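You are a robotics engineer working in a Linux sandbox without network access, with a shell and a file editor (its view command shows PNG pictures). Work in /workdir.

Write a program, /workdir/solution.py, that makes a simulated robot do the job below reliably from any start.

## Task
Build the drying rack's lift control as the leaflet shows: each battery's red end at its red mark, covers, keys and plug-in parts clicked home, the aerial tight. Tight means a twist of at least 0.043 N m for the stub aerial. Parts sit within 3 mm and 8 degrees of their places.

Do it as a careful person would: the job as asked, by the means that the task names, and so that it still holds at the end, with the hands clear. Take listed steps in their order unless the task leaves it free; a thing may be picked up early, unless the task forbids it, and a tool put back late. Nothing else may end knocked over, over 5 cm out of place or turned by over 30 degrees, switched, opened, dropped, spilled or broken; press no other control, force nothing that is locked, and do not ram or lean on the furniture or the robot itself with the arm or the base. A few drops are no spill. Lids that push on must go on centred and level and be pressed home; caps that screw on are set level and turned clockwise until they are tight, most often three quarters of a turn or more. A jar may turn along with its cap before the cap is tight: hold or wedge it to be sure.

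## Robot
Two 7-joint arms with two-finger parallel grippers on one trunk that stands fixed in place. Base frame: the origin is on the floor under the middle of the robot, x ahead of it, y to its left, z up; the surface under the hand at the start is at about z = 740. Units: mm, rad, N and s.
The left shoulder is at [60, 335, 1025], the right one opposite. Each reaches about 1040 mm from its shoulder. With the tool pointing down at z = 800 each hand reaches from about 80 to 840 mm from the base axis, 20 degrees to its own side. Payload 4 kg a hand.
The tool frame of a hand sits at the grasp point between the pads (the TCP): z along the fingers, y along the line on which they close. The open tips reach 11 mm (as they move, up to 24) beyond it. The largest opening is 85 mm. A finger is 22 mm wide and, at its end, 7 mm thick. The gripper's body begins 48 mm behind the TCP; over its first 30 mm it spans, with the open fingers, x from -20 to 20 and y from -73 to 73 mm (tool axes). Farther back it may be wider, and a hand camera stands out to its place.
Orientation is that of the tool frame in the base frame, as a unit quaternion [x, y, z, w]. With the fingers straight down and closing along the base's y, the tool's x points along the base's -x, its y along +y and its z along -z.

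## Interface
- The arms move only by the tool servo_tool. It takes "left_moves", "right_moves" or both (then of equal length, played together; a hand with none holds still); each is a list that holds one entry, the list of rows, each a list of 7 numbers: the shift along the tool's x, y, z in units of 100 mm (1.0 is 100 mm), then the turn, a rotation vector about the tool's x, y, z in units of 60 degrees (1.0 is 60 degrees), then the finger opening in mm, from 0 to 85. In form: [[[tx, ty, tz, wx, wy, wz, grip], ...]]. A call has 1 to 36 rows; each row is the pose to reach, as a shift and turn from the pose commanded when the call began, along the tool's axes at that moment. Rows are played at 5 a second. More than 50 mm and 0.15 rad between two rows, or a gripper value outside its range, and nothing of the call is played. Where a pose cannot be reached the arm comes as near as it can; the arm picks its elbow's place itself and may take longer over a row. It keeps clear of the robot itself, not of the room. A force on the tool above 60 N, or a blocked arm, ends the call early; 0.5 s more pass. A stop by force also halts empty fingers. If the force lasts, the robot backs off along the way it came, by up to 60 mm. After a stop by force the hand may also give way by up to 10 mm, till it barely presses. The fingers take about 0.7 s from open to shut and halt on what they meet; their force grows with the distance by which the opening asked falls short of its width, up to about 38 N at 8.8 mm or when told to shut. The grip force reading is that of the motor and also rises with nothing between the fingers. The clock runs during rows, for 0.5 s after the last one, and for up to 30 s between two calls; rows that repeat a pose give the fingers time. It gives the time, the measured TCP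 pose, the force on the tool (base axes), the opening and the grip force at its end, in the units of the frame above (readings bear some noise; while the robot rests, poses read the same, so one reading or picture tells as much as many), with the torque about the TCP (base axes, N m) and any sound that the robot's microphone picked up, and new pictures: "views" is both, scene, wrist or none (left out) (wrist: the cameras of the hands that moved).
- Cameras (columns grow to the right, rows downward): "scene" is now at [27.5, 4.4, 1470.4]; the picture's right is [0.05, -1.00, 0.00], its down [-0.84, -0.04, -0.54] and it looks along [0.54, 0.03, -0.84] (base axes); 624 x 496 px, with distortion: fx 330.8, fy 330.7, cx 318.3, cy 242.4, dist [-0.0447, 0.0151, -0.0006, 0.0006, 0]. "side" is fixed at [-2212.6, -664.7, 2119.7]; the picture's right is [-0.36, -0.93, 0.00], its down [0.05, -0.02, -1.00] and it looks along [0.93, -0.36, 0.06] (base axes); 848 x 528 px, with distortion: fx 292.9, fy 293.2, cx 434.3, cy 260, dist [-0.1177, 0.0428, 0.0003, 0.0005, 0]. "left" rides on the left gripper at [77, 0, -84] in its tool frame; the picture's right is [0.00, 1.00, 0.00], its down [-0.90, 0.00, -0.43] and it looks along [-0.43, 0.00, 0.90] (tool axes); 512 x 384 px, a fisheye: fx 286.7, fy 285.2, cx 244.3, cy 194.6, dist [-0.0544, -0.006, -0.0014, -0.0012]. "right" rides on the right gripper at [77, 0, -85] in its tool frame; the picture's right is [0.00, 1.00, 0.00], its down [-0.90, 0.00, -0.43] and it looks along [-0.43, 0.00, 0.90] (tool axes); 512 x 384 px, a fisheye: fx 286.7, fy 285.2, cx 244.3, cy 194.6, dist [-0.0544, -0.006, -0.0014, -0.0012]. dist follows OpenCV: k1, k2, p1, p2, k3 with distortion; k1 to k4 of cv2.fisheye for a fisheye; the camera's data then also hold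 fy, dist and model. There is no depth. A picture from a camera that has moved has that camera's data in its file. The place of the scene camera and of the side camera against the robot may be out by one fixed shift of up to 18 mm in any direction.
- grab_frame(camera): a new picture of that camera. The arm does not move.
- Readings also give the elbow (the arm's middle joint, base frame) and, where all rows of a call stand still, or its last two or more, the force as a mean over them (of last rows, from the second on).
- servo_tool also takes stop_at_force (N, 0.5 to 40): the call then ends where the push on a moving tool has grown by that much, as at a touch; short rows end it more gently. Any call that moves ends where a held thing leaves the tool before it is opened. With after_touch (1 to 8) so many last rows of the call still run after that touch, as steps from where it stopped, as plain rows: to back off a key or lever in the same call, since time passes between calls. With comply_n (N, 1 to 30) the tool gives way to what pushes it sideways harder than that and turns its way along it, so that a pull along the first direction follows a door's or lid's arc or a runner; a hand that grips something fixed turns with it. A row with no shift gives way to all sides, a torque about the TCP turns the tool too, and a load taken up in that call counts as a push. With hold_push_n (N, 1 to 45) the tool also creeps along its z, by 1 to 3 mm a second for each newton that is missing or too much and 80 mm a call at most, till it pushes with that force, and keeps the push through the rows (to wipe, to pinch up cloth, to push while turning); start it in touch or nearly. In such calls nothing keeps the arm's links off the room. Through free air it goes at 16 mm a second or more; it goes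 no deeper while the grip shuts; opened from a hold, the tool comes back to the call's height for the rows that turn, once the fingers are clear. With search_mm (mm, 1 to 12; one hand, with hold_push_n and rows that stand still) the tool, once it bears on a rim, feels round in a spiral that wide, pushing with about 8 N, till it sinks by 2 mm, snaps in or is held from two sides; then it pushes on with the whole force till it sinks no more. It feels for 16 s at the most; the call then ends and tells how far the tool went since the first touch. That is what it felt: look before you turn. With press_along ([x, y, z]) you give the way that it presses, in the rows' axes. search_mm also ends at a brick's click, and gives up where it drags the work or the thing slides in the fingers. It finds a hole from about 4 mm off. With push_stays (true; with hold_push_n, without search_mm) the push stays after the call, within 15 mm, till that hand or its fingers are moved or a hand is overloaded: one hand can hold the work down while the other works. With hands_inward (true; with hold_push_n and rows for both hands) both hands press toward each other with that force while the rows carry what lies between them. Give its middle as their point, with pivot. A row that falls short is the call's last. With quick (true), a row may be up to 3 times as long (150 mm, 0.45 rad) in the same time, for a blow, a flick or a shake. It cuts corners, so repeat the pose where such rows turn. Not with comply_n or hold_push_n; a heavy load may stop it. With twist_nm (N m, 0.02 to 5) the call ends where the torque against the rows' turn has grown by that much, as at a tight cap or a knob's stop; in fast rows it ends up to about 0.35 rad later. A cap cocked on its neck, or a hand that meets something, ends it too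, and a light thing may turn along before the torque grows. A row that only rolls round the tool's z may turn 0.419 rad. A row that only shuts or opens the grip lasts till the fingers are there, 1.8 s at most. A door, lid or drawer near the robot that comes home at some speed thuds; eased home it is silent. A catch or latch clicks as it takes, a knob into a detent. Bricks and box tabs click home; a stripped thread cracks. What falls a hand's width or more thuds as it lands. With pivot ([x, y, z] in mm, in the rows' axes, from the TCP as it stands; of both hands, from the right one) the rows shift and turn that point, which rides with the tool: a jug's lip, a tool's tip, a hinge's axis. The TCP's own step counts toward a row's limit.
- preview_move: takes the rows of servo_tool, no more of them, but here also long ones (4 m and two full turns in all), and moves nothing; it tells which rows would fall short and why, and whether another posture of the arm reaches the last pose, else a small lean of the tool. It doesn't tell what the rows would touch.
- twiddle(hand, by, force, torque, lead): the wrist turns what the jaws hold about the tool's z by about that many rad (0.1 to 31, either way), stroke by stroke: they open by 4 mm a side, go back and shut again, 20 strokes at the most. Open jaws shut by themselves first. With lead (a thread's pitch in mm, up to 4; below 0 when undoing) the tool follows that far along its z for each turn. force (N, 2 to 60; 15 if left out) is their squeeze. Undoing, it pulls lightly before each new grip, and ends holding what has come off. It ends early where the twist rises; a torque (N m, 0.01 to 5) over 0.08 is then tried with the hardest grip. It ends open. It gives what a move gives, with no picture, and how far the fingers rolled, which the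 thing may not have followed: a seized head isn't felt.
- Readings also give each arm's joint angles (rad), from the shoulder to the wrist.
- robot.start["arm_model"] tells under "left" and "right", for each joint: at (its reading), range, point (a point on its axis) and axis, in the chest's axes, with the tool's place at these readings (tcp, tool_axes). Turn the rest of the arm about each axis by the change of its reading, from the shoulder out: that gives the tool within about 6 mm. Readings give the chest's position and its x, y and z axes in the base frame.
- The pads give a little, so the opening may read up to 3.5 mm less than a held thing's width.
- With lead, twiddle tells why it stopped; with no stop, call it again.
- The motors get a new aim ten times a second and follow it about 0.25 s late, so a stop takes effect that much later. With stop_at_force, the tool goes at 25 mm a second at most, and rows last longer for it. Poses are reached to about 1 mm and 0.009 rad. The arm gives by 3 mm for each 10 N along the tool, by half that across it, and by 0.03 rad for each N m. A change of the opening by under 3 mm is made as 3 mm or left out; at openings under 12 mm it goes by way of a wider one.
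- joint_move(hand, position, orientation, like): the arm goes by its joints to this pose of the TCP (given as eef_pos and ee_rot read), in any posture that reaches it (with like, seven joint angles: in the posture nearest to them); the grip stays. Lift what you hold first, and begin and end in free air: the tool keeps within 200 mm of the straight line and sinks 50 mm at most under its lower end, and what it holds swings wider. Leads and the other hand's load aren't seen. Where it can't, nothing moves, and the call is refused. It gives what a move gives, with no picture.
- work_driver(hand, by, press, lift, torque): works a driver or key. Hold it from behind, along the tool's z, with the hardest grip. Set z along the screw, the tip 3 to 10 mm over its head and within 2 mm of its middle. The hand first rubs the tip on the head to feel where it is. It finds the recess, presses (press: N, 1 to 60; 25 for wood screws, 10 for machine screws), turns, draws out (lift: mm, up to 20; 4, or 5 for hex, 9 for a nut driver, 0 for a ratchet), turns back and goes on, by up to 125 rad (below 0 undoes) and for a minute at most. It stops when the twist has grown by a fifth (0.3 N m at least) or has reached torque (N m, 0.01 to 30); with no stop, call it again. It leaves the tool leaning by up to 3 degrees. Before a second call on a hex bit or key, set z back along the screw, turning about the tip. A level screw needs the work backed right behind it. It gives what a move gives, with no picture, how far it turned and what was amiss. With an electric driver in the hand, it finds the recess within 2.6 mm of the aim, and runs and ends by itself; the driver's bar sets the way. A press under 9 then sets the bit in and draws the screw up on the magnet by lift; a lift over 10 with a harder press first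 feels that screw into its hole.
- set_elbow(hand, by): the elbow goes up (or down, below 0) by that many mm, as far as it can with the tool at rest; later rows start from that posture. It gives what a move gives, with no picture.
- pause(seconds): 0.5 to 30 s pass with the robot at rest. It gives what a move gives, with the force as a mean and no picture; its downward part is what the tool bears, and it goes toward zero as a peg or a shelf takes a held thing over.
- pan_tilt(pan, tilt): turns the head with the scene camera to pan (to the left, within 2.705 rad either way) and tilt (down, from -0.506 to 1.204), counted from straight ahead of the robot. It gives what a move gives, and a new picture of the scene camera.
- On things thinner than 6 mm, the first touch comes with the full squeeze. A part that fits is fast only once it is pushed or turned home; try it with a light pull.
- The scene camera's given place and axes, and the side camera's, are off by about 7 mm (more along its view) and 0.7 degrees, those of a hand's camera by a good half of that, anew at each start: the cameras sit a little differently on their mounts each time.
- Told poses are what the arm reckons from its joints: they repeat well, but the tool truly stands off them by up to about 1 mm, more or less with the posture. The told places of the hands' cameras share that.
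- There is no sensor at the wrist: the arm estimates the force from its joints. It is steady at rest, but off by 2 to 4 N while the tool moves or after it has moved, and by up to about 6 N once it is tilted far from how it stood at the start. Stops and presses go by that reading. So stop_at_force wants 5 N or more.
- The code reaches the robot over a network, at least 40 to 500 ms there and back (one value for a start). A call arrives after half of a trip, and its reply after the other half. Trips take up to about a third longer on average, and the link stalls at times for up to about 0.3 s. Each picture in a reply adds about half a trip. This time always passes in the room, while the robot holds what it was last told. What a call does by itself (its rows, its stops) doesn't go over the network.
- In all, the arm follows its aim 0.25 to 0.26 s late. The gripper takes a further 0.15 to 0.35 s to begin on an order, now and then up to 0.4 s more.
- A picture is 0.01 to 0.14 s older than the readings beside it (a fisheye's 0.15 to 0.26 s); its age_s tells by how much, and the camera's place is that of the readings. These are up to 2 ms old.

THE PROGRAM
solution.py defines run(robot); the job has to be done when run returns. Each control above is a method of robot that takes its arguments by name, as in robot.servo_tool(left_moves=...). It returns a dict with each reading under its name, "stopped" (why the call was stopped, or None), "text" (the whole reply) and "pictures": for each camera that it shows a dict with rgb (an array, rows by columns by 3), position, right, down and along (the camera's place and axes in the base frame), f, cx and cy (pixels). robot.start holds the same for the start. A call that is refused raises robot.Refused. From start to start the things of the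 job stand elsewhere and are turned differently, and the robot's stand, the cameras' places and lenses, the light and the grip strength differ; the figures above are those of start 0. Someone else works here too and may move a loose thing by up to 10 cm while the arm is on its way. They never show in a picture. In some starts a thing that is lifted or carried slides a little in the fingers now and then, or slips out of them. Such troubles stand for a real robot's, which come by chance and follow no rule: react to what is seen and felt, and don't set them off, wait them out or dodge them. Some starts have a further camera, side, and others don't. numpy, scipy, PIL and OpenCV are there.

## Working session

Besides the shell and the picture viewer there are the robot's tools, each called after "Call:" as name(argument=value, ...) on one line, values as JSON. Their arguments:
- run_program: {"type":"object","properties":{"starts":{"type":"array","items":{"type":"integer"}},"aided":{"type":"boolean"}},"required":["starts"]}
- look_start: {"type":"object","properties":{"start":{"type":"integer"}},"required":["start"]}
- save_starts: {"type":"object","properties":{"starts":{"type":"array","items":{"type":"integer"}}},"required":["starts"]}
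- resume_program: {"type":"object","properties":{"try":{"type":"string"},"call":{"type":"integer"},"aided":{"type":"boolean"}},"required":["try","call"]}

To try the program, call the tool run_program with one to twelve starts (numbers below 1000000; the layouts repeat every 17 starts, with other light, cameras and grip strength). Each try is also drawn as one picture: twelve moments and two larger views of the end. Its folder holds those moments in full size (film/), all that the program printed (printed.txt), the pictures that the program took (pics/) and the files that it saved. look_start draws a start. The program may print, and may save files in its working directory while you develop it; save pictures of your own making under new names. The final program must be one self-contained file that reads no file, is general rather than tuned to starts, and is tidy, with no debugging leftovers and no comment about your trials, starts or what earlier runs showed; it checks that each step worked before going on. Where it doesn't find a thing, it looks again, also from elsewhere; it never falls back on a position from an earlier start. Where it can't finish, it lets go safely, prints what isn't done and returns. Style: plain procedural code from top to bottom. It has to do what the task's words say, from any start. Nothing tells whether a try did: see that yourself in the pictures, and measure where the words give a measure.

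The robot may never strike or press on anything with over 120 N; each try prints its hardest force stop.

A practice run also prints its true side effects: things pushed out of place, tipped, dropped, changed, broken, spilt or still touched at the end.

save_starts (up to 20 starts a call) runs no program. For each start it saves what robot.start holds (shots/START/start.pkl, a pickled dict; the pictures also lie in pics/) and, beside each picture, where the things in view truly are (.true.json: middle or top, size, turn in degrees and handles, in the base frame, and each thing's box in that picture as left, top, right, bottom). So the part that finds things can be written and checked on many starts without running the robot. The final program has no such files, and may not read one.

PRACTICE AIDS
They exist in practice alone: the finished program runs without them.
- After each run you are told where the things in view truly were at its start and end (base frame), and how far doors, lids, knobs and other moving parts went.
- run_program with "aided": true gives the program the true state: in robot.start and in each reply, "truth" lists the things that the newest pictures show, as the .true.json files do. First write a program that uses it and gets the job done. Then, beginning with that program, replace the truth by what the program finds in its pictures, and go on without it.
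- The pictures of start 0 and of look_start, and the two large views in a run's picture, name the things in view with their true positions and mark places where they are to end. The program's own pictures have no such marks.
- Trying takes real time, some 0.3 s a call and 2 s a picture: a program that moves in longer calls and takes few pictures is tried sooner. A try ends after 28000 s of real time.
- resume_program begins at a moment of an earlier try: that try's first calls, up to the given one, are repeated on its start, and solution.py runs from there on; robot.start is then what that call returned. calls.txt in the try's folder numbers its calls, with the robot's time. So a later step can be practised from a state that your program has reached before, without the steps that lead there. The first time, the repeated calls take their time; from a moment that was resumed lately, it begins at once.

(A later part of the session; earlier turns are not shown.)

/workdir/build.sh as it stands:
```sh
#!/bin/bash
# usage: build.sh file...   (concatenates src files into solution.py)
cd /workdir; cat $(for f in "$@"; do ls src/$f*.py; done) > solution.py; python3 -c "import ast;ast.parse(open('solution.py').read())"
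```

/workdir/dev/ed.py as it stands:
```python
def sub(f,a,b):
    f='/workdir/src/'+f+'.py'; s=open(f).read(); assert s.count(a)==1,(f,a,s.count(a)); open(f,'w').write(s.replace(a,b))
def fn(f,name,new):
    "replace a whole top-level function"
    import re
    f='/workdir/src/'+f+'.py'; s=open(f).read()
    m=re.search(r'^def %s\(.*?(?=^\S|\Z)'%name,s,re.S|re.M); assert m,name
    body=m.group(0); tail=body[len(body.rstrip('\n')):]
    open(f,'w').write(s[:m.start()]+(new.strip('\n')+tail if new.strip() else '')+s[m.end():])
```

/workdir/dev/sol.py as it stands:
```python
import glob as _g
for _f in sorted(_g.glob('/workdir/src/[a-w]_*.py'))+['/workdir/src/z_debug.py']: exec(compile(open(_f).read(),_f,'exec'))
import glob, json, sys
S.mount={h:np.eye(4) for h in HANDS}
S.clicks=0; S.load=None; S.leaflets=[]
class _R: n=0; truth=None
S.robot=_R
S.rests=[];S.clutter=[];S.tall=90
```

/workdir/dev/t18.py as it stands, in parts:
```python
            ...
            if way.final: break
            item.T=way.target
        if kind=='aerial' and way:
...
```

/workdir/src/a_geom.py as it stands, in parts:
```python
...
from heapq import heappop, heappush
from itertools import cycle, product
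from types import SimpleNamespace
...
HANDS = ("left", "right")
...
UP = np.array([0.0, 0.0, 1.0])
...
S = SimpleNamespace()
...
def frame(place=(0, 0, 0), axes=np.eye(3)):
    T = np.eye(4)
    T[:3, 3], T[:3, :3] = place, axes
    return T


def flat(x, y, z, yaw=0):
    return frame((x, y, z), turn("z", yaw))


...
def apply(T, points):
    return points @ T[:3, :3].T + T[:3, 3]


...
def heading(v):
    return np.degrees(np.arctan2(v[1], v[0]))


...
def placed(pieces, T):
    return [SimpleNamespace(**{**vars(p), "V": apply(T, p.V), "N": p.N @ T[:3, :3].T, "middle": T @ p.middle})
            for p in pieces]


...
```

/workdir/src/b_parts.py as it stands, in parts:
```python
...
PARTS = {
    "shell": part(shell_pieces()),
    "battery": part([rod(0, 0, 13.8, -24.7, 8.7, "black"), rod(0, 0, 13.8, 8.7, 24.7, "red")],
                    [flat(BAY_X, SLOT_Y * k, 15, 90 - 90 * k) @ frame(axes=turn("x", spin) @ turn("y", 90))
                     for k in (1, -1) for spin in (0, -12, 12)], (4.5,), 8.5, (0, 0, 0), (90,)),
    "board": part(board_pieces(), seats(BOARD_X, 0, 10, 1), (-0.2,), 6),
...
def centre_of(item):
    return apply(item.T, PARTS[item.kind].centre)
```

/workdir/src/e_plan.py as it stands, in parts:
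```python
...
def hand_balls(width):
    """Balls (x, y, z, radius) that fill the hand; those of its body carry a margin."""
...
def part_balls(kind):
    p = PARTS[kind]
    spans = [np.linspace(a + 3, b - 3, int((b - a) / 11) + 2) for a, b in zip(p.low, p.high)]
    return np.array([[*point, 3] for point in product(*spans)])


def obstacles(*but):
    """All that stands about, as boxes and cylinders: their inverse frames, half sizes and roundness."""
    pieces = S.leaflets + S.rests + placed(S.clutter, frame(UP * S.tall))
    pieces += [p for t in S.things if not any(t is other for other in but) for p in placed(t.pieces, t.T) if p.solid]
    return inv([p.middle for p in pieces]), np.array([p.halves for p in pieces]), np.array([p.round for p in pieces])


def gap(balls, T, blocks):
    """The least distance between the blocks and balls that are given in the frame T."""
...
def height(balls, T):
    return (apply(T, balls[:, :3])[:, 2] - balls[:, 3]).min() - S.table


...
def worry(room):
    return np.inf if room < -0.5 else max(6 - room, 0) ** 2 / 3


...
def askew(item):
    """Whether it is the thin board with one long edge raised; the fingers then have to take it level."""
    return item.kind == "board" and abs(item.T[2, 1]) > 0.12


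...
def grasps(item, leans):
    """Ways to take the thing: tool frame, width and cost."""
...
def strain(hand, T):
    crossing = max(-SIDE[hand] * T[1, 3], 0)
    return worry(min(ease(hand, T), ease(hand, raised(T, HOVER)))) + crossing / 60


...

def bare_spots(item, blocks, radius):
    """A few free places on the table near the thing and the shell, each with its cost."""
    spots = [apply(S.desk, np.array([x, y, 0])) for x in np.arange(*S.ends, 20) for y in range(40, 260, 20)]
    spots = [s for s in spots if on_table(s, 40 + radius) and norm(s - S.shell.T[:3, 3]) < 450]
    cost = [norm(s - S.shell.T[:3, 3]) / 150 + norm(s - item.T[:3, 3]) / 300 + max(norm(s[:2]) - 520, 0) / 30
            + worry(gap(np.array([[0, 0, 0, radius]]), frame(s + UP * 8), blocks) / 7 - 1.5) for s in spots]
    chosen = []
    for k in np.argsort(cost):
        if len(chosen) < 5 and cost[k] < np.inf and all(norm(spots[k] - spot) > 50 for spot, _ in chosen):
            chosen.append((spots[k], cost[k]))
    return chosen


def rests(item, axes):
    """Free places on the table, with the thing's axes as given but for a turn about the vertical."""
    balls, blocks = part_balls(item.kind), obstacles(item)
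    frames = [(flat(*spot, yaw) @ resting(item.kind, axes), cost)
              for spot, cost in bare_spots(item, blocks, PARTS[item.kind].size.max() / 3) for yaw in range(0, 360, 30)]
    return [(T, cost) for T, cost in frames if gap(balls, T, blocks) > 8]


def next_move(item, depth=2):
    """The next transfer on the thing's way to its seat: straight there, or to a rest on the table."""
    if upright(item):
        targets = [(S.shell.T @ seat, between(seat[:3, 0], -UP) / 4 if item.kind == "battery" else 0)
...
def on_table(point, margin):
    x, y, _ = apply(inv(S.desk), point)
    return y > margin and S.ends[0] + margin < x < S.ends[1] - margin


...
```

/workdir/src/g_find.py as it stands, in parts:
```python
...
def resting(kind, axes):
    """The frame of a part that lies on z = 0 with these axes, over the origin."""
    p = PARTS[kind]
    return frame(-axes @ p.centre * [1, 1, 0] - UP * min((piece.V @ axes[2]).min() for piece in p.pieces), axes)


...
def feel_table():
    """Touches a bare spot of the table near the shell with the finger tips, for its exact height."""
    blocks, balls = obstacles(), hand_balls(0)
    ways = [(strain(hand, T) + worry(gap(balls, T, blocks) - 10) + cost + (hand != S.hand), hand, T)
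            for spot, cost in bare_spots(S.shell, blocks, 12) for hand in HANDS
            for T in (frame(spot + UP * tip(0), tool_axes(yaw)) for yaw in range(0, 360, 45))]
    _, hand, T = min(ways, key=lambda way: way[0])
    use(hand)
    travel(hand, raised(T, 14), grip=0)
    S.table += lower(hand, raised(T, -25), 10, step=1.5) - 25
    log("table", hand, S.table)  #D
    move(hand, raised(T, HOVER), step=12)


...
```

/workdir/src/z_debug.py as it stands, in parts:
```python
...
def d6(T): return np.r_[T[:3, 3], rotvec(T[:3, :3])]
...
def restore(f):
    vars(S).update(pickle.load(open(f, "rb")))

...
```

```bash
cd /workdir/dev; export OMP_NUM_THREADS=1 OPENBLAS_NUM_THREADS=1; cat > t28.py <<'E'
from sol import *
class R: n=0; truth=None
for s in map(int,sys.argv[1:]):
    restore('st%d.pkl'%s); S.robot=R; S.load=None; S.hand='right'; S.taken=[]
    S.things=[t for t in S.things if t.kind!='battery']
    item=[t for t in S.things if t.kind=='board'][0]
    print(s,'board',d6(item.T),'zrow',item.T[2,:3],askew(item))
    print('  corners z',(apply(item.T,PARTS['board'].body)[:,2]-S.table).round(1))
    for t in S.things:
        if t is not item and norm(centre_of(t)-centre_of(item))<90: print('   near',t.kind,apply(inv(item.T),centre_of(t)))
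    S.tall=15; blocks=obstacles(item)
    for G,w,c in grasps(item,(0,-14,14)):
        print('   g',d6(G)[:3],'h %.1f'%height(hand_balls(w),G),'gap %.1f %.1f'%(gap(hand_balls(w+6),G,blocks),gap(hand_balls(w+12),G,blocks)),[round(strain(h,G),1) for h in HANDS], 'rests',len(rests(item,item.T[:3,:3])))
E
python3 t28.py 3 24 28
```

```text
3 board [378.92 226.47 746.47 -13.6   -6.65  52.2 ] zrow [-0.   -0.25  0.97] True
  corners z [12.7 12.6  0.2  0.3 15.6 15.5  3.1  3.2]
   g [378.63 226.71 761.1 ] h 0.1 gap 23.9 21.4 [np.float64(0.0), np.float64(inf)] rests 0
   g [385.94 236.23 761.1 ] h 0.1 gap 16.8 16.9 [0.0, np.float64(inf)] rests 0
   g [371.32 217.2  761.11] h 0.1 gap 22.5 19.8 [np.float64(0.0), np.float64(inf)] rests 0
   g [381.73 230.75 762.42] h 0.1 gap 25.5 23.4 [0.0, np.float64(inf)] rests 0
   g [389.03 240.27 762.41] h 0.1 gap 14.7 14.8 [0.0, np.float64(inf)] rests 0
   g [374.42 221.23 762.43] h 0.1 gap 22.9 20.4 [0.0, np.float64(inf)] rests 0
   g [375.53 222.68 762.42] h 0.1 gap 23.3 20.6 [np.float64(1.2), np.float64(inf)] rests 0
   g [382.84 232.2  762.41] h 0.1 gap 18.2 18.7 [np.float64(1.4), np.float64(inf)] rests 0
   g [368.23 213.16 762.43] h 0.1 gap 22.6 20.1 [np.float64(1.1), np.float64(inf)] rests 0
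   g [378.63 226.71 761.1 ] h 0.1 gap 23.9 21.4 [np.float64(0.0), np.float64(inf)] rests 0
   g [371.32 217.2  761.11] h 0.1 gap 22.5 19.8 [np.float64(0.0), np.float64(inf)] rests 0
   g [385.94 236.23 761.1 ] h 0.1 gap 16.8 16.9 [0.0, np.float64(inf)] rests 0
   g [375.53 222.68 762.42] h 0.1 gap 23.3 20.6 [np.float64(1.2), np.float64(inf)] rests 0
   g [368.23 213.16 762.43] h 0.1 gap 22.6 20.1 [np.float64(1.1), np.float64(inf)] rests 0
   g [382.84 232.2  762.41] h 0.1 gap 18.2 18.7 [np.float64(1.4), np.float64(inf)] rests 0
   g [381.73 230.75 762.42] h 0.1 gap 25.5 23.4 [np.float64(2.9), np.float64(inf)] rests 0
   g [374.42 221.23 762.43] h 0.1 gap 22.9 20.4 [np.float64(2.8), np.float64(inf)] rests 0
   g [389.03 240.27 762.41] h 0.1 gap 14.7 14.8 [np.float64(3.1), np.float64(inf)] rests 0
24 board [390.51 118.69 746.46  -7.07 -17.6  132.18] zrow [ 0.01 -0.26  0.97] True
  corners z [12.4 13.2  0.6 -0.3 15.3 16.1  3.5  2.6]
   near radio [-20.51  81.23  20.09]
   g [390.3  118.35 760.94] h -0.1 gap -1.3 -4.3 [inf, np.float64(2.1)] rests 0
   g [382.09 127.1  761.03] h -0.0 gap -1.7 -4.7 [inf, np.float64(3.3)] rests 0
   g [398.51 109.6  760.86] h -0.2 gap -0.9 -3.9 [inf, np.float64(1.8)] rests 0
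   g [386.82 122.05 762.29] h -0.0 gap -1.3 -4.3 [np.float64(10.7), np.float64(inf)] rests 0
   g [378.62 130.8  762.38] h 0.1 gap -1.7 -4.7 [np.float64(12.8), np.float64(inf)] rests 0
   g [395.03 113.3  762.21] h -0.1 gap -0.9 -3.9 [np.float64(8.9), np.float64(inf)] rests 0
   g [393.78 114.63 762.22] h -0.1 gap -1.1 -3.9 [inf, np.float64(1.9)] rests 0
   g [385.57 123.39 762.31] h -0.0 gap -1.5 -4.2 [inf, np.float64(2.7)] rests 0
   g [401.99 105.88 762.14] h -0.2 gap -0.8 -3.5 [inf, np.float64(1.8)] rests 0
   g [390.3  118.35 760.94] h -0.1 gap -1.3 -4.3 [0.0, np.float64(2.1)] rests 0
   g [398.51 109.6  760.86] h -0.2 gap -0.9 -3.9 [0.0, np.float64(1.8)] rests 0
   g [382.09 127.1  761.03] h -0.0 gap -1.7 -4.7 [0.0, np.float64(3.3)] rests 0
   g [393.78 114.63 762.22] h -0.1 gap -1.1 -3.9 [0.0, np.float64(1.9)] rests 0
   g [401.99 105.88 762.14] h -0.2 gap -0.8 -3.5 [0.0, np.float64(1.8)] rests 0
   g [385.57 123.39 762.31] h -0.0 gap -1.5 -4.2 [0.0, np.float64(2.7)] rests 0
   g [386.82 122.05 762.29] h -0.0 gap -1.3 -4.3 [np.float64(10.7), np.float64(inf)] rests 0
   g [395.03 113.3  762.21] h -0.1 gap -0.9 -3.9 [np.float64(8.9), np.float64(inf)] rests 0
   g [378.62 130.8  762.38] h 0.1 gap -1.7 -4.7 [np.float64(12.8), np.float64(inf)] rests 0
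28 board [331.69  35.75 746.91 -14.89  -7.88  56.54] zrow [-0.   -0.28  0.96] True
  corners z [13.9 13.6 -0.1  0.3 16.8 16.4  2.8  3.1]
   g [331.36  36.01 760.91] h -0.1 gap 10.1 9.5 [0.0, np.float64(0.6)] rests 0
   g [337.92  46.06 760.88] h -0.2 gap -1.6 -2.2 [0.0, np.float64(0.8)] rests 0
   g [324.81  25.95 760.94] h -0.1 gap 21.9 21.3 [0.0, np.float64(0.4)] rests 0
   g [334.14  40.27 762.21] h -0.1 gap 8.3 7.6 [0.0, np.float64(0.7)] rests 0
   g [340.69  50.32 762.18] h -0.2 gap -2.9 -3.4 [0.0, np.float64(0.9)] rests 0
   g [327.59  30.22 762.24] h -0.1 gap 19.6 19.0 [0.0, np.float64(0.5)] rests 0
   g [328.59  31.75 762.24] h -0.1 gap 11.4 11.3 [np.float64(0.1), np.float64(4.1)] rests 0
   g [335.14  41.8  762.2 ] h -0.1 gap -0.3 -0.0 [np.float64(0.0), np.float64(3.2)] rests 0
   g [322.04  21.7  762.27] h -0.1 gap 23.2 23.0 [np.float64(0.2), np.float64(5.1)] rests 0
   g [331.36  36.01 760.91] h -0.1 gap 10.1 9.5 [0.0, np.float64(inf)] rests 0
   g [324.81  25.95 760.94] h -0.1 gap 21.9 21.3 [0.0, np.float64(inf)] rests 0
   g [337.92  46.06 760.88] h -0.2 gap -1.6 -2.2 [0.0, np.float64(inf)] rests 0
   g [328.59  31.75 762.24] h -0.1 gap 11.4 11.3 [0.0, np.float64(inf)] rests 0
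   g [322.04  21.7  762.27] h -0.1 gap 23.2 23.0 [0.0, np.float64(inf)] rests 0
   g [335.14  41.8  762.2 ] h -0.1 gap -0.3 -0.0 [0.0, np.float64(inf)] rests 0
   g [334.14  40.27 762.21] h -0.1 gap 8.3 7.6 [0.0, np.float64(inf)] rests 0
   g [327.59  30.22 762.24] h -0.1 gap 19.6 19.0 [0.0, np.float64(inf)] rests 0
   g [340.69  50.32 762.18] h -0.2 gap -2.9 -3.4 [0.0, np.float64(inf)] rests 0
```

```bash
cd /workdir/dev; export OMP_NUM_THREADS=1 OPENBLAS_NUM_THREADS=1; cat > t28.py <<'E'
from sol import *
class R: n=0; truth=None
ims=[]
for s in map(int,sys.argv[1:]):
    restore('st%d.pkl'%s); S.robot=R; S.load=None; S.hand='right'; S.taken=[]
    S.things=[t for t in S.things if t.kind!='battery']
    item=[t for t in S.things if t.kind=='board'][0]
    S.tall=15; blocks=obstacles(item)
    print(s,S.ends,S.foot,[ (apply(inv(S.desk),a).round(),round(c,1)) for a,c in bare_spots(item,blocks,122/3)])
    im=np.full((400,1000,3),255,np.uint8)
    def draw(p,c):
        q=apply(inv(S.desk),p.V)[:,:2]; q=np.c_[q[:,0]-S.ends[0]+20,380-q[:,1]]
        cv2.fillConvexPoly(im,cv2.convexHull(np.int32(q)),c)
    cv2.rectangle(im,(20,380),(int(20+S.ends[1]-S.ends[0]),int(380-S.foot)),(0,0,0))
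    for p in S.clutter: draw(p,(0,0,255))
    for p in S.rests: draw(p,(0,200,200))
    for t in S.things:
        for p in placed(t.pieces,t.T): draw(p,(0,160,0) if t is item else (100,100,100))
    for a,c in bare_spots(item,blocks,122/3):
        q=apply(inv(S.desk),a); cv2.circle(im,(int(q[0]-S.ends[0]+20),int(380-q[1])),4,(255,0,0),-1)
    for h in (1,-1):
        q=apply(inv(S.desk),np.array([60,335*h,0])); cv2.circle(im,(int(q[0]-S.ends[0]+20),int(380-q[1])),8,(255,0,255),-1)
    ims.append(im)
cv2.imwrite('../pics/v.jpg',cv2.resize(np.vstack(ims),None,fx=.7,fy=.7))
E
python3 t28.py 3 24 28
```

```text
3 [-300.  800.] 316.0 [(array([-20., 120.,   0.]), np.float64(11.2)), (array([200., 120.,   0.]), np.float64(11.7))]
24 [ 101.82 1202.08] 311.1269837220809 [(array([282., 180.,   0.]), np.float64(14.4)), (array([622., 200.,   0.]), np.float64(20.7))]
28 [ 147.08 1252.99] 319.61226509631945 []
```

View /workdir/pics/v.jpg

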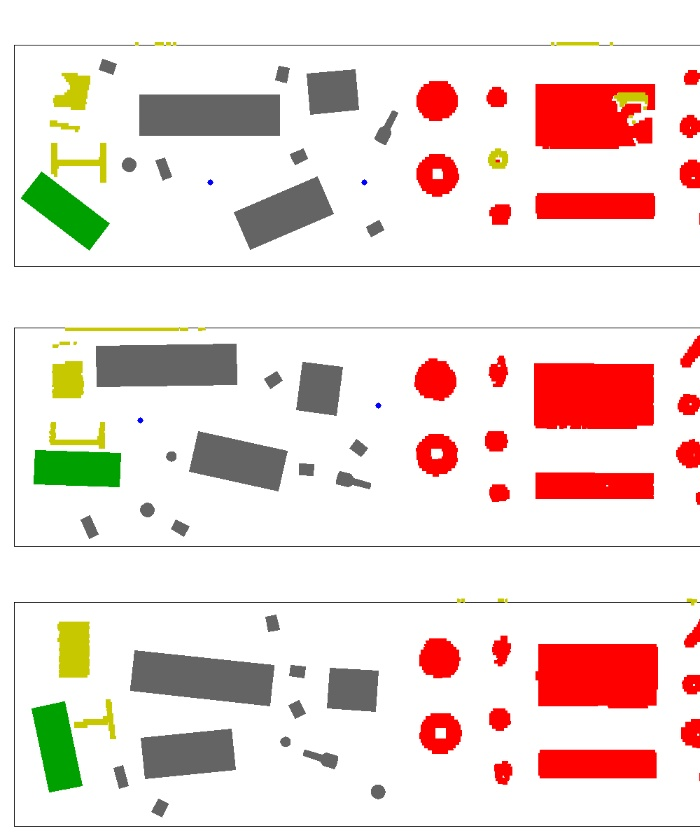

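```bash
cd /workdir/dev; export OMP_NUM_THREADS=1 OPENBLAS_NUM_THREADS=1; cat ed.py; cat > e1.py <<'E'
from ed import *
fn('e_plan','bare_spots','''def bare_spots(item, blocks, radius):
    """Yields free places on the table near the thing and the shell, each with its cost, best first."""
    spots = [apply(S.desk, np.array([x, y, 0])) for x in np.arange(*S.ends, 20) for y in range(40, 260, 20)]
    spots = [s for s in spots if on_table(s, 35 + radius) and norm(s - S.shell.T[:3, 3]) < 450]
    cost = [norm(s - S.shell.T[:3, 3]) / 150 + norm(s - item.T[:3, 3]) / 300 + max(norm(s[:2]) - 520, 0) / 30
            + worry(gap(np.array([[0, 0, 0, radius]]), frame(s + UP * 8), blocks) / 7 - 1.5) for s in spots]
    chosen = []
    for k in np.argsort(cost):
        if cost[k] < np.inf and all(norm(spots[k] - spot) > 50 - radius for spot in chosen):
            chosen.append(spots[k])
            yield spots[k], cost[k]
''')
fn('e_plan','rests','''def rests(item, axes):
    """Free places on the table, with the thing's axes as given but for a turn about the vertical."""
    balls, blocks, found = part_balls(item.kind), obstacles(item), []
    for spot, cost in bare_spots(item, blocks, PARTS[item.kind].size[1] / 2):
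        frames = [flat(*spot, yaw + heading(S.desk[:, 0])) @ resting(item.kind, axes) for yaw in range(0, 360, 30)]
        found += [(T, cost) for T in frames
                  if gap(balls, T, blocks) > 8 and all(on_table(point, 10) for point in apply(T, PARTS[item.kind].body))]
        if len(found) >= 60:
            break
    return found
''')
sub('g_find','for spot, cost in bare_spots(S.shell, blocks, 12) for hand','for spot, cost in islice(bare_spots(S.shell, blocks, 12), 5) for hand')
sub('a_geom','import cycle, product','import cycle, islice, product')
E
python3 e1.py; time python3 t18.py 3 24 28 | cut -c1-220
```

```text
def sub(f,a,b):
    f='/workdir/src/'+f+'.py'; s=open(f).read(); assert s.count(a)==1,(f,a,s.count(a)); open(f,'w').write(s.replace(a,b))
def fn(f,name,new):
    "replace a whole top-level function"
    import re
    f='/workdir/src/'+f+'.py'; s=open(f).read()
    m=re.search(r'^def %s\(.*?(?=^\S|\Z)'%name,s,re.S|re.M); assert m,name
    body=m.group(0); tail=body[len(body.rstrip('\n')):]
    open(f,'w').write(s[:m.start()]+(new.strip('\n')+tail if new.strip() else '')+s[m.end():])
3 3 bat l8/1 | bat l6/0 | boa l7/0,l6/0,l6/0,l6/0 | buzzer MISSING | rad l9/20 | cov r9/0 | pla r7/0 | aer r4/9,r16/44,l3/0,sw180 | whe l4/0 | gre r6/0,r19/35,l5/0 | yel r4/0,r27/35,r6/0 | red r17/35,r6/0 | blu l7/14,l16
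24 7 bat l3/0 | bat l14/11 | boa l28/0,l12/0,l12/0,l12/0 | buz l2/0 | rad l9/0 | cov l10/10 | pla r10/0 | aer r4/9,l27/44,l3/0,sw180 | whe l2/0 | gre l3/0,r11/35,l5/0 | yel r14/35,l5/0 | red r14/35,l7/0 | blu r17/35,l5/0
28 11 bat l3/0 | bat l25/32,l10/0 | boa l8/0,l8/0,l8/0,l8/0 | buz r3/0 | rad r8/20 | cov r7/0 | pla r7/0 | aer r15/44,r2/0,sw180 | whe r2/0 | gre r15/36,r4/0 | yel r5/14,r15/45,r4/0 | red r15/35,r6/0 | blu r27/35,r4/0
real	0m15.267s
user	0m15.015s
sys	0m0.171s
```

```bash
cd /workdir/dev; sed -i 's/item.T=way.target$/item.T=on_bare_table(kind,way.target)/' t18.py; export OMP_NUM_THREADS=1 OPENBLAS_NUM_THREADS=1; python3 t18.py 3 24 28 | cut -c1-90; cd ..; ./build.sh a_ b_ c_ d_ e_ f_ g_ h_ z_; python3 -m pyflakes solution.py 2>/dev/null | head
```

```text
3 3 bat l8/1 | bat l6/0 | boa l7/0,l9/0 | buzzer MISSING | rad l9/20 | cov r9/0 | pla r7/0
24 7 bat l3/0 | bat l14/11 | boa l28/0,l9/0 | buz l2/0 | rad l9/0 | cov l10/10 | pla r10/0
28 11 bat l3/0 | bat l25/32,l10/0 | boa l8/0,r10/0 | buz r2/0 | rad r8/20 | cov r7/0 | pla
```

Call:
run_program(starts=[1,2,3], aided=true)

```text
start 1: the program ran to its end; ended at 2530 s after 941 calls; force stops 0; side effects: none; picture: runs/029_start1/film.png
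truly, at the start (base frame, mm): control back shell middle [527.0, 60.0, 748.0], turned -45.0 degrees; battery middle [337.0, 222.0, 747.0], turned 38.0 degrees; battery middle [470.0, 192.0, 747.0], turned -147.0 degrees; circuit board middle [281.0, 107.0, 753.0], turned -151.0 degrees; radio module middle [476.0, -4.0, 745.0], turned -79.0 degrees; buzzer middle [432.0, 160.0, 745.0], turned -48.0 degrees; control face plate middle [527.0, -127.0, 749.0], turned -56.0 degrees; battery cover middle [667.0, -123.0, 749.0], turned -36.0 degrees; dimmer wheel middle [601.0, 77.0, 747.0], turned -34.0 degrees; stub aerial middle [650.0, -19.0, 748.0], turned 46.0 degrees; green key cap middle [407.0, 61.0, 748.0], turned -160.0 degrees; red key cap middle [694.0, -47.0, 748.0], turned 167.0 degrees; blue key cap middle [799.0, -67.0, 748.0], turned 127.0 degrees; yellow key cap middle [612.0, -240.0, 748.0], turned 3.0 degrees; control leaflet middle [642.0, 176.0, 887.0], turned -45.0 degrees; battery rest middle [408.0, 225.0, 743.0], turned -45.0 degrees
truly, at the end (base frame, mm): control back shell middle [531.0, 62.0, 748.0], turned -46.0 degrees; circuit board middle [556.0, 37.0, 763.0], turned -46.0 degrees; control face plate middle [555.0, 37.0, 759.0], turned -47.0 degrees; battery cover middle [486.0, 110.0, 759.0], turned -46.0 degrees; dimmer wheel middle [598.0, 12.0, 776.0], turned 107.0 degrees; green key cap middle [523.0, 55.0, 769.0], turned -136.0 degrees; blue key cap middle [556.0, 20.0, 769.0], turned -47.0 degrees; yellow key cap middle [573.0, 3.0, 769.0], turned 134.0 degrees; battery rest middle [408.0, 225.0, 743.0], turned -45.0 degrees; board rest middle [342.0, 146.0, 744.0], turned -46.0 degrees; control leaflet middle [647.0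, 180.0, 887.0], turned -44.0 degrees
battery left True 3.6 [336.32 221.9  768.59] lean 0 call 48
battery left True 9.6 [471.69 193.57 768.58] lean 0 call 71
board left True 8.9 [281.27 107.09 760.51] lean 0 call 96
buzzer left True 2.4 [432.37 160.8  766.61] lean 0 call 122
radio left True 8.5 [474.91   4.53 767.89] lean 20 call 142
cover right True 8.3 [ 667.05 -121.61  764.87] lean 0 call 171
plate right True 7.2 [ 527.65 -125.75  764.89] lean 0 call 191
Trying again, as the plate slid in the fingers.
plate right True 7.1 [ 529.11 -126.18  764.88] lean 0 call 262
aerial right False 3.6 [643.6  -24.23 767.58] lean 9 call 289
aerial right False 14.3 [485.59 -50.63 765.97] lean 44 call 305
aerial right True 3.5 [514.45 -61.14 766.98] lean 0 call 324
wheel left True 3.5 [600.93  78.28 767.91] lean 0 call 363
Trying again, as the wheel slid in the fingers.
wheel left True 3.5 [601.58  78.86 767.91] lean 0 call 417
Trying again, as the wheel slid in the fingers.
wheel left True 3.5 [602.86  78.47 767.91] lean 0 call 469
Trying again, as the wheel slid in the fingers.
wheel left True 3.5 [605.4   78.99 767.9 ] lean 0 call 523
green left False 17.9 [391.29  55.43 765.75] lean 45 call 544
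green left True 5.2 [486.97 -62.2  775.53] lean 0 call 562
yellow right False 3.4 [ 612.4  -238.61  766.56] lean 0 call 580
yellow left False 17.6 [514.95 -42.56 767.13] lean 35 call 597
yellow right True 5.2 [501.06 -76.12 775.53] lean 0 call 615
red right False 13.2 [680.24 -42.46 771.59] lean 35 call 638
red right True 5.6 [486.69 -31.89 775.56] lean 0 call 655
blue right False 18.0 [797.31 -70.55 772.26] lean 14 call 676
Trying again, as the fingers missed the blue.
blue right False 10.9 [795.82 -71.46 776.76] lean 14 call 720
Trying again, as the fingers missed the blue.
blue right False 14.3 [796.77 -72.9  776.76] lean 14 call 765
Trying again, as the blue is not where it was.
blue right False 14.4 [796.4  -72.73 776.76] lean 14 call 805
Trying again, as the blue is not where it was.
blue right False 21.1 [797.94 -74.38 776.76] lean 14 call 846
Trying again, as the fingers missed the blue.
blue right False 20.1 [795.73 -71.89 773.66] lean 15 call 890
blue left False 31.6 [473.14 -31.75 771.63] lean 35 call 906
blue left True 5.4 [499.56 -74.41 775.52] lean 0 call 925
The lift control is built.
calls 941 clock 2530.4 cpu 197

start 2: the program ran to its end; ended at 2095 s after 809 calls; force stops 0; side effects: ct leaflet is still touched; picture: runs/029_start2/film.png
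truly, at the start (base frame, mm): control back shell middle [535.0, -33.0, 748.0], turned -47.0 degrees; battery middle [381.0, 192.0, 747.0], turned 88.0 degrees; battery middle [513.0, 86.0, 747.0], turned -31.0 degrees; circuit board middle [365.0, -42.0, 753.0], turned -118.0 degrees; radio module middle [226.0, 34.0, 745.0], turned -9.0 degrees; buzzer middle [289.0, 120.0, 745.0], turned -54.0 degrees; control face plate middle [459.0, -147.0, 749.0], turned 170.0 degrees; battery cover middle [700.0, -112.0, 749.0], turned -49.0 degrees; dimmer wheel middle [624.0, -332.0, 747.0], turned -146.0 degrees; stub aerial middle [677.0, -185.0, 748.0], turned 107.0 degrees; green key cap middle [616.0, -6.0, 748.0], turned 53.0 degrees; red key cap middle [838.0, -79.0, 748.0], turned -158.0 degrees; blue key cap middle [460.0, 84.0, 748.0], turned -130.0 degrees; yellow key cap middle [618.0, -197.0, 748.0], turned -9.0 degrees; control leaflet middle [618.0, 131.0, 887.0], turned -45.0 degrees; battery rest middle [408.0, 154.0, 743.0], turned -45.0 degrees
truly, at the end (base frame, mm): control back shell middle [428.0, -55.0, 748.0], turned -74.0 degrees; circuit board middle [438.0, -89.0, 763.0], turned -74.0 degrees; control face plate middle [437.0, -88.0, 759.0], turned -74.0 degrees; battery cover middle [410.0, 8.0, 759.0], turned -74.0 degrees; dimmer wheel middle [462.0, -131.0, 776.0], turned 114.0 degrees; stub aerial middle [439.0, -47.0, 792.0], turned 162.0 degrees; green key cap middle [417.0, -57.0, 769.0], turned 106.0 degrees; red key cap middle [566.0, 146.0, 794.0], turned -143.0 degrees; yellow key cap middle [436.0, -126.0, 769.0], turned -74.0 degrees; control leaflet middle [396.0, 190.0, 772.0], turned -53.0 degrees; board rest middle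 [343.0, 74.0, 744.0], turned -45.0 degrees; large gear middle [696.0, -301.0, 744.0], turned -45.0 degrees; guide roller middle [721.0, -403.0, 753.0], turned -45.0 degrees; thrust bush middle [771.0, -346.0, 744.0], turned -45.0 degrees
battery left True 3.5 [512.38  87.09 768.4 ] lean 0 call 46
battery left True 9.6 [380.69 190.15 768.4 ] lean 0 call 69
board right True 9.6 [364.3  -41.76 760.38] lean 0 call 91
buzzer left True 3.6 [288.81 119.76 766.42] lean 0 call 119
radio left True 9.6 [225.05  34.01 766.43] lean 0 call 139
cover right True 6.8 [ 700.14 -112.21  764.64] lean 0 call 163
plate right True 6.6 [ 459.26 -146.81  764.69] lean 0 call 184
aerial right False 3.7 [ 686.34 -190.54  767.38] lean 9 call 210
aerial right False 15.9 [ 477.22 -124.88  765.76] lean 44 call 226
aerial right True 2.2 [ 489.8  -136.26  766.77] lean 0 call 244
wheel right True 2.5 [ 624.33 -331.82  767.69] lean 0 call 285
Trying again, as the wheel slid in the fingers.
wheel right True 2.5 [ 624.8  -331.45  767.7 ] lean 0 call 336
Trying again, as the wheel slid in the fingers.
wheel right True 2.5 [ 626.26 -331.28  767.7 ] lean 0 call 388
Trying again, as the wheel slid in the fingers.
wheel right True 2.8 [ 627.63 -332.    767.7 ] lean 0 call 443
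green left False 3.9 [616.78  -4.87 766.34] lean 0 call 469
green left False 17.0 [410.17 -10.29 766.97] lean 35 call 485
green right True 5.2 [445.8  -93.36 775.37] lean 0 call 503
yellow right False 3.1 [ 618.02 -196.99  766.36] lean 0 call 522
yellow right False 15.6 [ 503.87 -134.37  766.98] lean 35 call 539
yellow right True 4.2 [461.65 -79.87 775.35] lean 0 call 556
red right False 14.3 [827.92 -83.77 767.5 ] lean 27 call 574
Trying again, as the red is not where it was.
Trying again, as the red is not to be seen.
Trying again, as the red is not to be seen.
Trying again, as the red is not to be seen.
Trying again, as the red is not to be seen.
Trying again, as the red is not to be seen.
Trying again, as the red is not to be seen.
Trying again, as the red is not to be seen.
Stopped, as the red could not be built in.  Not built in: red, blue.
calls 809 clock 2094.8 cpu 183

start 3: the program ran to its end; ended at 2156 s after 779 calls; force stops 0; side effects: none; picture: runs/029_start3/film.png
truly, at the start (base frame, mm): control back shell middle [515.0, 20.0, 748.0], turned -90.0 degrees; battery middle [513.0, 228.0, 751.0], turned -101.0 degrees; battery middle [570.0, 246.0, 751.0], turned -143.0 degrees; circuit board middle [376.0, 228.0, 758.0], turned 52.0 degrees; radio module middle [439.0, 86.0, 745.0], turned -160.0 degrees; buzzer middle [364.0, 173.0, 745.0], turned 93.0 degrees; control face plate middle [376.0, -86.0, 749.0], turned -67.0 degrees; battery cover middle [548.0, -156.0, 749.0], turned 96.0 degrees; dimmer wheel middle [445.0, 135.0, 747.0], turned -156.0 degrees; stub aerial middle [499.0, -234.0, 748.0], turned -27.0 degrees; green key cap middle [573.0, -84.0, 748.0], turned 169.0 degrees; red key cap middle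 [456.0, -107.0, 748.0], turned -64.0 degrees; blue key cap middle [584.0, 165.0, 748.0], turned -105.0 degrees; yellow key cap middle [353.0, -216.0, 748.0], turned -63.0 degrees; battery rest middle [535.0, 223.0, 743.0], turned -101.0 degrees; board rest middle [445.0, 210.0, 744.0], turned -90.0 degrees
truly, at the end (base frame, mm): control back shell middle [524.0, 20.0, 748.0], turned -89.0 degrees; circuit board middle [524.0, -15.0, 763.0], turned -90.0 degrees; control face plate middle [524.0, -14.0, 759.0], turned -90.0 degrees; battery cover middle [523.0, 86.0, 759.0], turned 91.0 degrees; dimmer wheel middle [537.0, -62.0, 776.0], turned 111.0 degrees; stub aerial middle [536.0, 25.0, 792.0], turned -80.0 degrees; green key cap middle [512.0, 21.0, 769.0], turned 91.0 degrees; red key cap middle [512.0, -3.0, 769.0], turned 91.0 degrees; blue key cap middle [512.0, -27.0, 769.0], turned -179.0 degrees; yellow key cap middle [513.0, -51.0, 769.0], turned 1.0 degrees; guide roller middle [375.0, -395.0, 753.0], turned -90.0 degrees; large gear middle [430.0, -305.0, 744.0], turned -90.0 degrees; thrust bush middle [450.0, -390.0, 744.0], turned -90.0 degrees; board rest middle [445.0, 210.0, 744.0], turned -90.0 degrees; cable drum middle [535.0, -305.0, 757.0], turned -90.0 degrees; pinion shaft middle [540.0, -390.0, 781.0], turned -90.0 degrees
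battery left True 8.4 [569.63 246.45 773.91] lean 0 call 40
Trying again, as the battery slipped out.
battery left True 6.9 [512.68 229.34 772.45] lean 2 call 86
battery left True 10.6 [564.76  61.7  769.48] lean 10 call 110
board left False 6.8 [378.15 226.79 760.85] lean 0 call 134
board left True 8.8 [363.76 119.03 766.36] lean 5 call 151
Trying again, as the buzzer is not to be seen.
buzzer left True 2.9 [364.93 174.03 766.5 ] lean 0 call 203
radio left True 8.7 [445.79  89.37 767.85] lean 20 call 225
cover right True 8.0 [ 548.41 -155.88  764.72] lean 0 call 252
plate right True 6.6 [375.96 -86.2  764.77] lean 0 call 273
Trying again, as the plate slid in the fingers.
plate right True 6.6 [375.36 -86.57 764.74] lean 0 call 334
aerial right False 4.2 [ 489.83 -229.57  767.47] lean 9 call 366
aerial left False 30.8 [402.36 -40.92 765.86] lean 44 call 383
aerial left True 3.2 [400.23 -60.24 766.88] lean 0 call 400
wheel left True 3.5 [444.83 135.65 767.8 ] lean 0 call 446
Trying again, as the wheel slid in the fingers.
wheel left True 4.5 [446.28 135.17 767.8 ] lean 0 call 492
green right False 6.7 [567.25 -81.79 767.67] lean 14 call 517
green right False 13.3 [426.4  -16.37 765.72] lean 45 call 535
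green left True 5.2 [420.5   79.71 775.46] lean 0 call 551
yellow right False 3.4 [ 353.68 -216.52  766.47] lean 0 call 573
yellow left False 15.7 [405.12 -48.11 765.7 ] lean 45 call 590
yellow left True 5.0 [420.26  40.97 775.44] lean 0 call 610
red right False 17.8 [ 463.96 -122.31  765.71] lean 45 call 632
red right True 4.9 [420.22 -39.45 775.44] lean 0 call 650
blue left False 5.7 [581.96 159.71 767.72] lean 14 call 670
blue left False 16.2 [431.44  29.31 767.05] lean 35 call 686
Trying again, as the blue slipped out.
blue left False 17.5 [463.5  -15.34 765.7 ] lean 45 call 726
blue left False 21.0 [414.53  28.93 767.07] lean 35 call 744
blue right True 4.2 [421.2  -40.37 775.46] lean 0 call 762
The lift control is built.
calls 779 clock 2155.4 cpu 154
```

View /workdir/runs/029_start2/film.png

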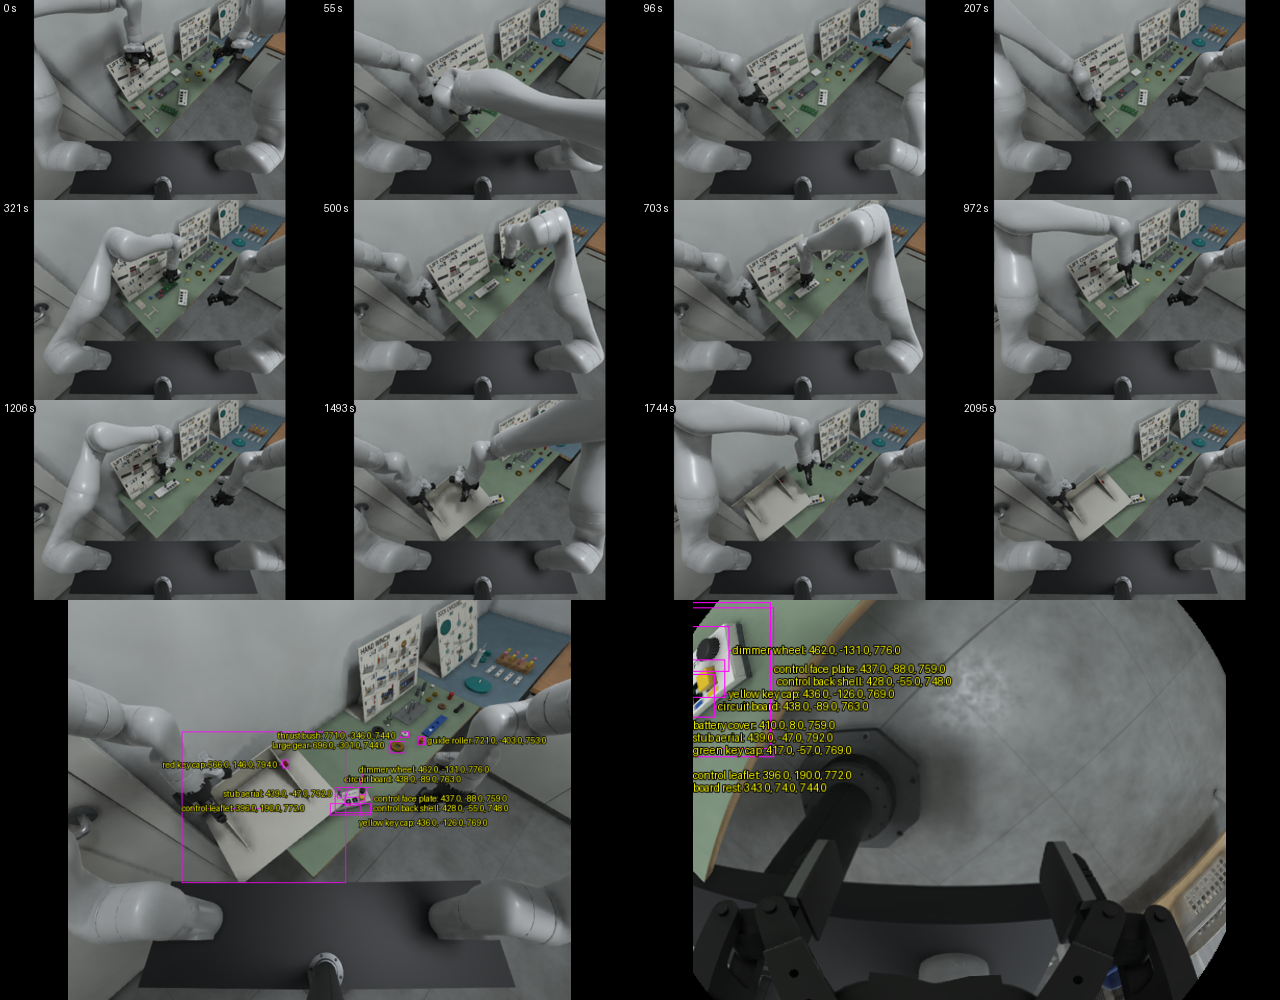

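```bash
cd /workdir; grep -n "#57[0-9] \|#58[0-9] \|#59[0-9] \|#60[0-3] \|red\b" runs/029_start2/log.txt | cut -c1-230 | sed -n 1,50p
```

```text
57:  locate red 0.66 [829.05 -82.96 747.36 -16.87  88.85  16.87]
489:  locate red 0.65 [829.08 -82.91 747.35 -17.03  88.82  17.03]
556:  locate red 0.65 [828.86 -83.17 747.36 -17.04  88.82  17.04]
627:  locate red 0.66 [828.93 -83.15 747.36 -16.75  88.86  16.75]
707:  #492 servo l 22  [407.6, -21.3, 805.4] F [0.0, 0.3, 0.6] g 16.0 el [390, 351, 1285] q [-0.   0.9 -0.7  1.8 -0.1  0.5 -1.6] the left upper arm leant on something, up to 68 N stopped in row 2 (left hand): the arm was blocked (
818:  #570 servo r 6  [570.6, -97.2, 832.5] F [-0.9, 0.9, 0.0] g 20.7 el [351, -234, 1313] q [ 0.3  0.8 -0.2  1.3  0.2  1.   0.2]
819:STEP red 570
820:  #571 servo r 24  [788.2, -73.9, 800.8] F [-1.2, -3.0, 1.8] g 85.2 el [421, -292, 1238] q [ 0.1  1.  -0.2  1.2 -0.6  0.4 -0.7]
821:  #572 grab_frame {'camera': 'right'}
822:  #573 servo r 10  [786.8, -74.6, 798.9] F [-0.3, -3.2, 1.5] g 85.2 el [425, -241, 1215] q [ 0.3  1.1  0.   0.9 -0.3  0.8 -0.6]
823:  #574 grab_frame {'camera': 'right'}
824:  inspect red 0.52 shift [-0.47 -0.21  0.  ] turn [ 0.   -0.    0.94] z 7.9 ERR [ 0.2 -0.6 -0.6] tilt 90
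825:  dimple red 0.02 0.12
826:red right False 14.3 [827.92 -83.77 767.5 ] lean 27 call 574
827:  #575 servo r 13  [828.1, -83.0, 812.7] F [-0.6, -2.1, 0.8] g 27.5 el [425, -234, 1211] q [ 0.3  1.1 -0.1  0.9  0.   0.7  0.1]
828:  #576 grab_frame {'camera': 'right'}
829:  relocate red 0.51 shift [-0.23 -0.16 -0.  ] turn [-0.    0.   -0.55] z 7.9 ERR [-0.1 -0.7 -0.6] tilt 90
830:  #577 servo r 2  [827.6, -83.0, 788.8] F [-0.3, -0.2, 2.0] g 27.5 el [430, -231, 1199] q [ 0.3  1.1 -0.1  0.9  0.   0.7  0.1]
831:  #578 servo r 6 {'stop_at_force': 12} [827.7, -83.1, 767.4] F [-1.3, -2.1, 1.7] g 27.5 el [435, -230, 1188] q [ 0.3  1.2 -0.1  0.9  0.   0.6  0.1]
832:  #579 servo r 6  [827.6, -83.2, 767.3] F [-1.4, -2.1, 1.6] g 16.0 el [435, -230, 1188] q [ 0.3  1.2 -0.1  0.9  0.   0.6  0.1]
833:  #580 servo r 4  [827.9, -83.4, 797.4] F [-0.9, -2.7, 1.7] g 16.0 el [428, -232, 1203] q [ 0.3  1.1 -0.1  0.9  0.   0.7  0.1]
834:  #581 servo r 19  [494.1, -147.5, 800.0] F [2.8, -4.4, 6.9] g 16.0 el [361, -466, 1286] q [-0.4  0.9 -0.8  1.8  0.2  0.6  1.4]
835:  #582 servo r 3  [493.6, -147.7, 799.8] F [7.0, -4.5, 10.1] g 16.0 el [360, -466, 1287] q [-0.4  0.9 -0.8  1.8  0.2  0.6  1.3]
836:  #583 servo r 3  [496.5, -146.6, 795.8] F [7.6, -8.3, 41.9] g 16.0 el [363, -470, 1281] q [-0.4  0.9 -0.8  1.8  0.2  0.6  1.4]
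837:  #584 servo r 23 {'stop_at_force': 8} [497.2, -146.3, 795.7] F [-1.6, -2.4, 4.0] g 16.0 el [364, -471, 1279] q [-0.4  0.9 -0.8  1.8  0.2  0.6  1.4] stopped in row 5 (right hand): the force on the tool changed by as much as wa
838:  #585 servo r 4  [498.2, -146.9, 795.5] F [-1.1, -3.3, 4.0] g 26.4 el [364, -472, 1279] q [-0.4  0.9 -0.8  1.8  0.2  0.6  1.4]
839:  #586 servo r 7  [497.6, -146.9, 849.4] F [-1.5, -1.2, 0.5] g 26.4 el [336, -472, 1309] q [-0.5  0.8 -0.9  1.8  0.2  0.7  1.4]
840:  #587 set_e r  {'hand': 'right', 'by': 100} [497.6, -146.5, 849.1] F [-1.3, -2.0, 2.5] g 26.4 el [317, -370, 1355] q [-0.1  0.7 -0.3  1.8 -0.4  0.7  1.9] right hand out of reach, approached as far as the arm can: row 1
841:  #588 servo r 16  [517.5, -126.1, 819.5] F [1.6, 0.2, 7.7] g 85.2 el [312, -82, 1252] q [0.8 1.  0.2 1.2 0.4 1.4 1.3]
842:  #589 grab_frame {'camera': 'right'}
843:  #590 servo r 36  [475.8, -145.6, 817.5] F [-0.8, -3.9, -0.2] g 84.8 el [336, -298, 1341] q [ 0.1  0.7  0.2  2.  -1.1  0.9 -0.1]
844:  #591 servo r 3  [475.9, -145.4, 817.7] F [-1.2, -4.1, -0.4] g 84.8 el [336, -299, 1341] q [ 0.1  0.7  0.2  2.  -1.1  0.9 -0.1]
845:  #592 grab_frame {'camera': 'right'}
846:  inspect red 0.00 shift [-2.84  4.71 -0.  ] turn [ 0.   -0.   -2.84] z 7.9 ERR [-152.9  -37.4   -6.6] tilt 90
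847:TROUBLE the red is not where it was
848:  #593 servo r 4  [475.9, -145.5, 870.0] F [-1.8, -3.6, -0.2] g 84.8 el [297, -298, 1371] q [ 0.2  0.6  0.2  2.  -1.   1.  -0.2]
849:  #594 servo r 26  [397.7, 113.5, 897.4] F [-0.4, -2.9, 1.7] g 84.8 el [242, -199, 1381] q [ 0.6  0.6 -0.2  1.7 -0.4  0.6  1.1]
850:  #595 grab_frame {'camera': 'right'}
851:  #596 servo r 20  [274.4, 78.9, 912.0] F [-0.9, 1.3, 1.4] g 84.8 el [44, -122, 1390] q [ 1.7  0.5  0.7  1.8 -0.2  0.9 -1. ]
852:  #597 grab_frame {'camera': 'right'}
853:  #598 set_e r  {'hand': 'right', 'by': 100} [274.4, 79.1, 911.2] F [-1.7, 0.8, 2.0] g 84.8 el [67, -133, 1397] q [ 1.6  0.5  0.5  1.8 -0.1  0.8 -1.1] right hand out of reach, approached as far as the arm can: row 1
854:  #599 servo r 19  [467.7, -0.7, 912.0] F [-2.4, -0.6, 1.8] g 84.8 el [258, -229, 1382] q [ 0.5  0.6 -0.1  1.6 -0.1  0.9  1.1]
855:  #600 grab_frame {'camera': 'right'}
856:  #601 servo r 23  [461.7, -66.9, 912.2] F [-0.7, 1.5, 1.1] g 84.8 el [166, -122, 1375] q [ 1.1  0.6  0.6  1.7 -0.2  1.  -1. ]
857:  #602 grab_frame {'camera': 'right'}
858:  #603 set_e r  {'hand': 'right', 'by': 100} [461.8, -66.9, 912.3] F [-0.7, 1.2, 0.7] g 84.8 el [175, -136, 1380] q [ 1.1  0.6  0.5  1.7 -0.1  1.  -1.1] right hand out of reach, approached as far as the arm can: row 1
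880:  locate red 0.26 [1013.86 -610.76  747.95    3.95   17.19  -33.61]
882:TROUBLE the red is not to be seen
914:  locate red 0.26 [1013.72 -610.69  747.56   11.46   12.57  -52.05]
916:TROUBLE the red is not to be seen
```

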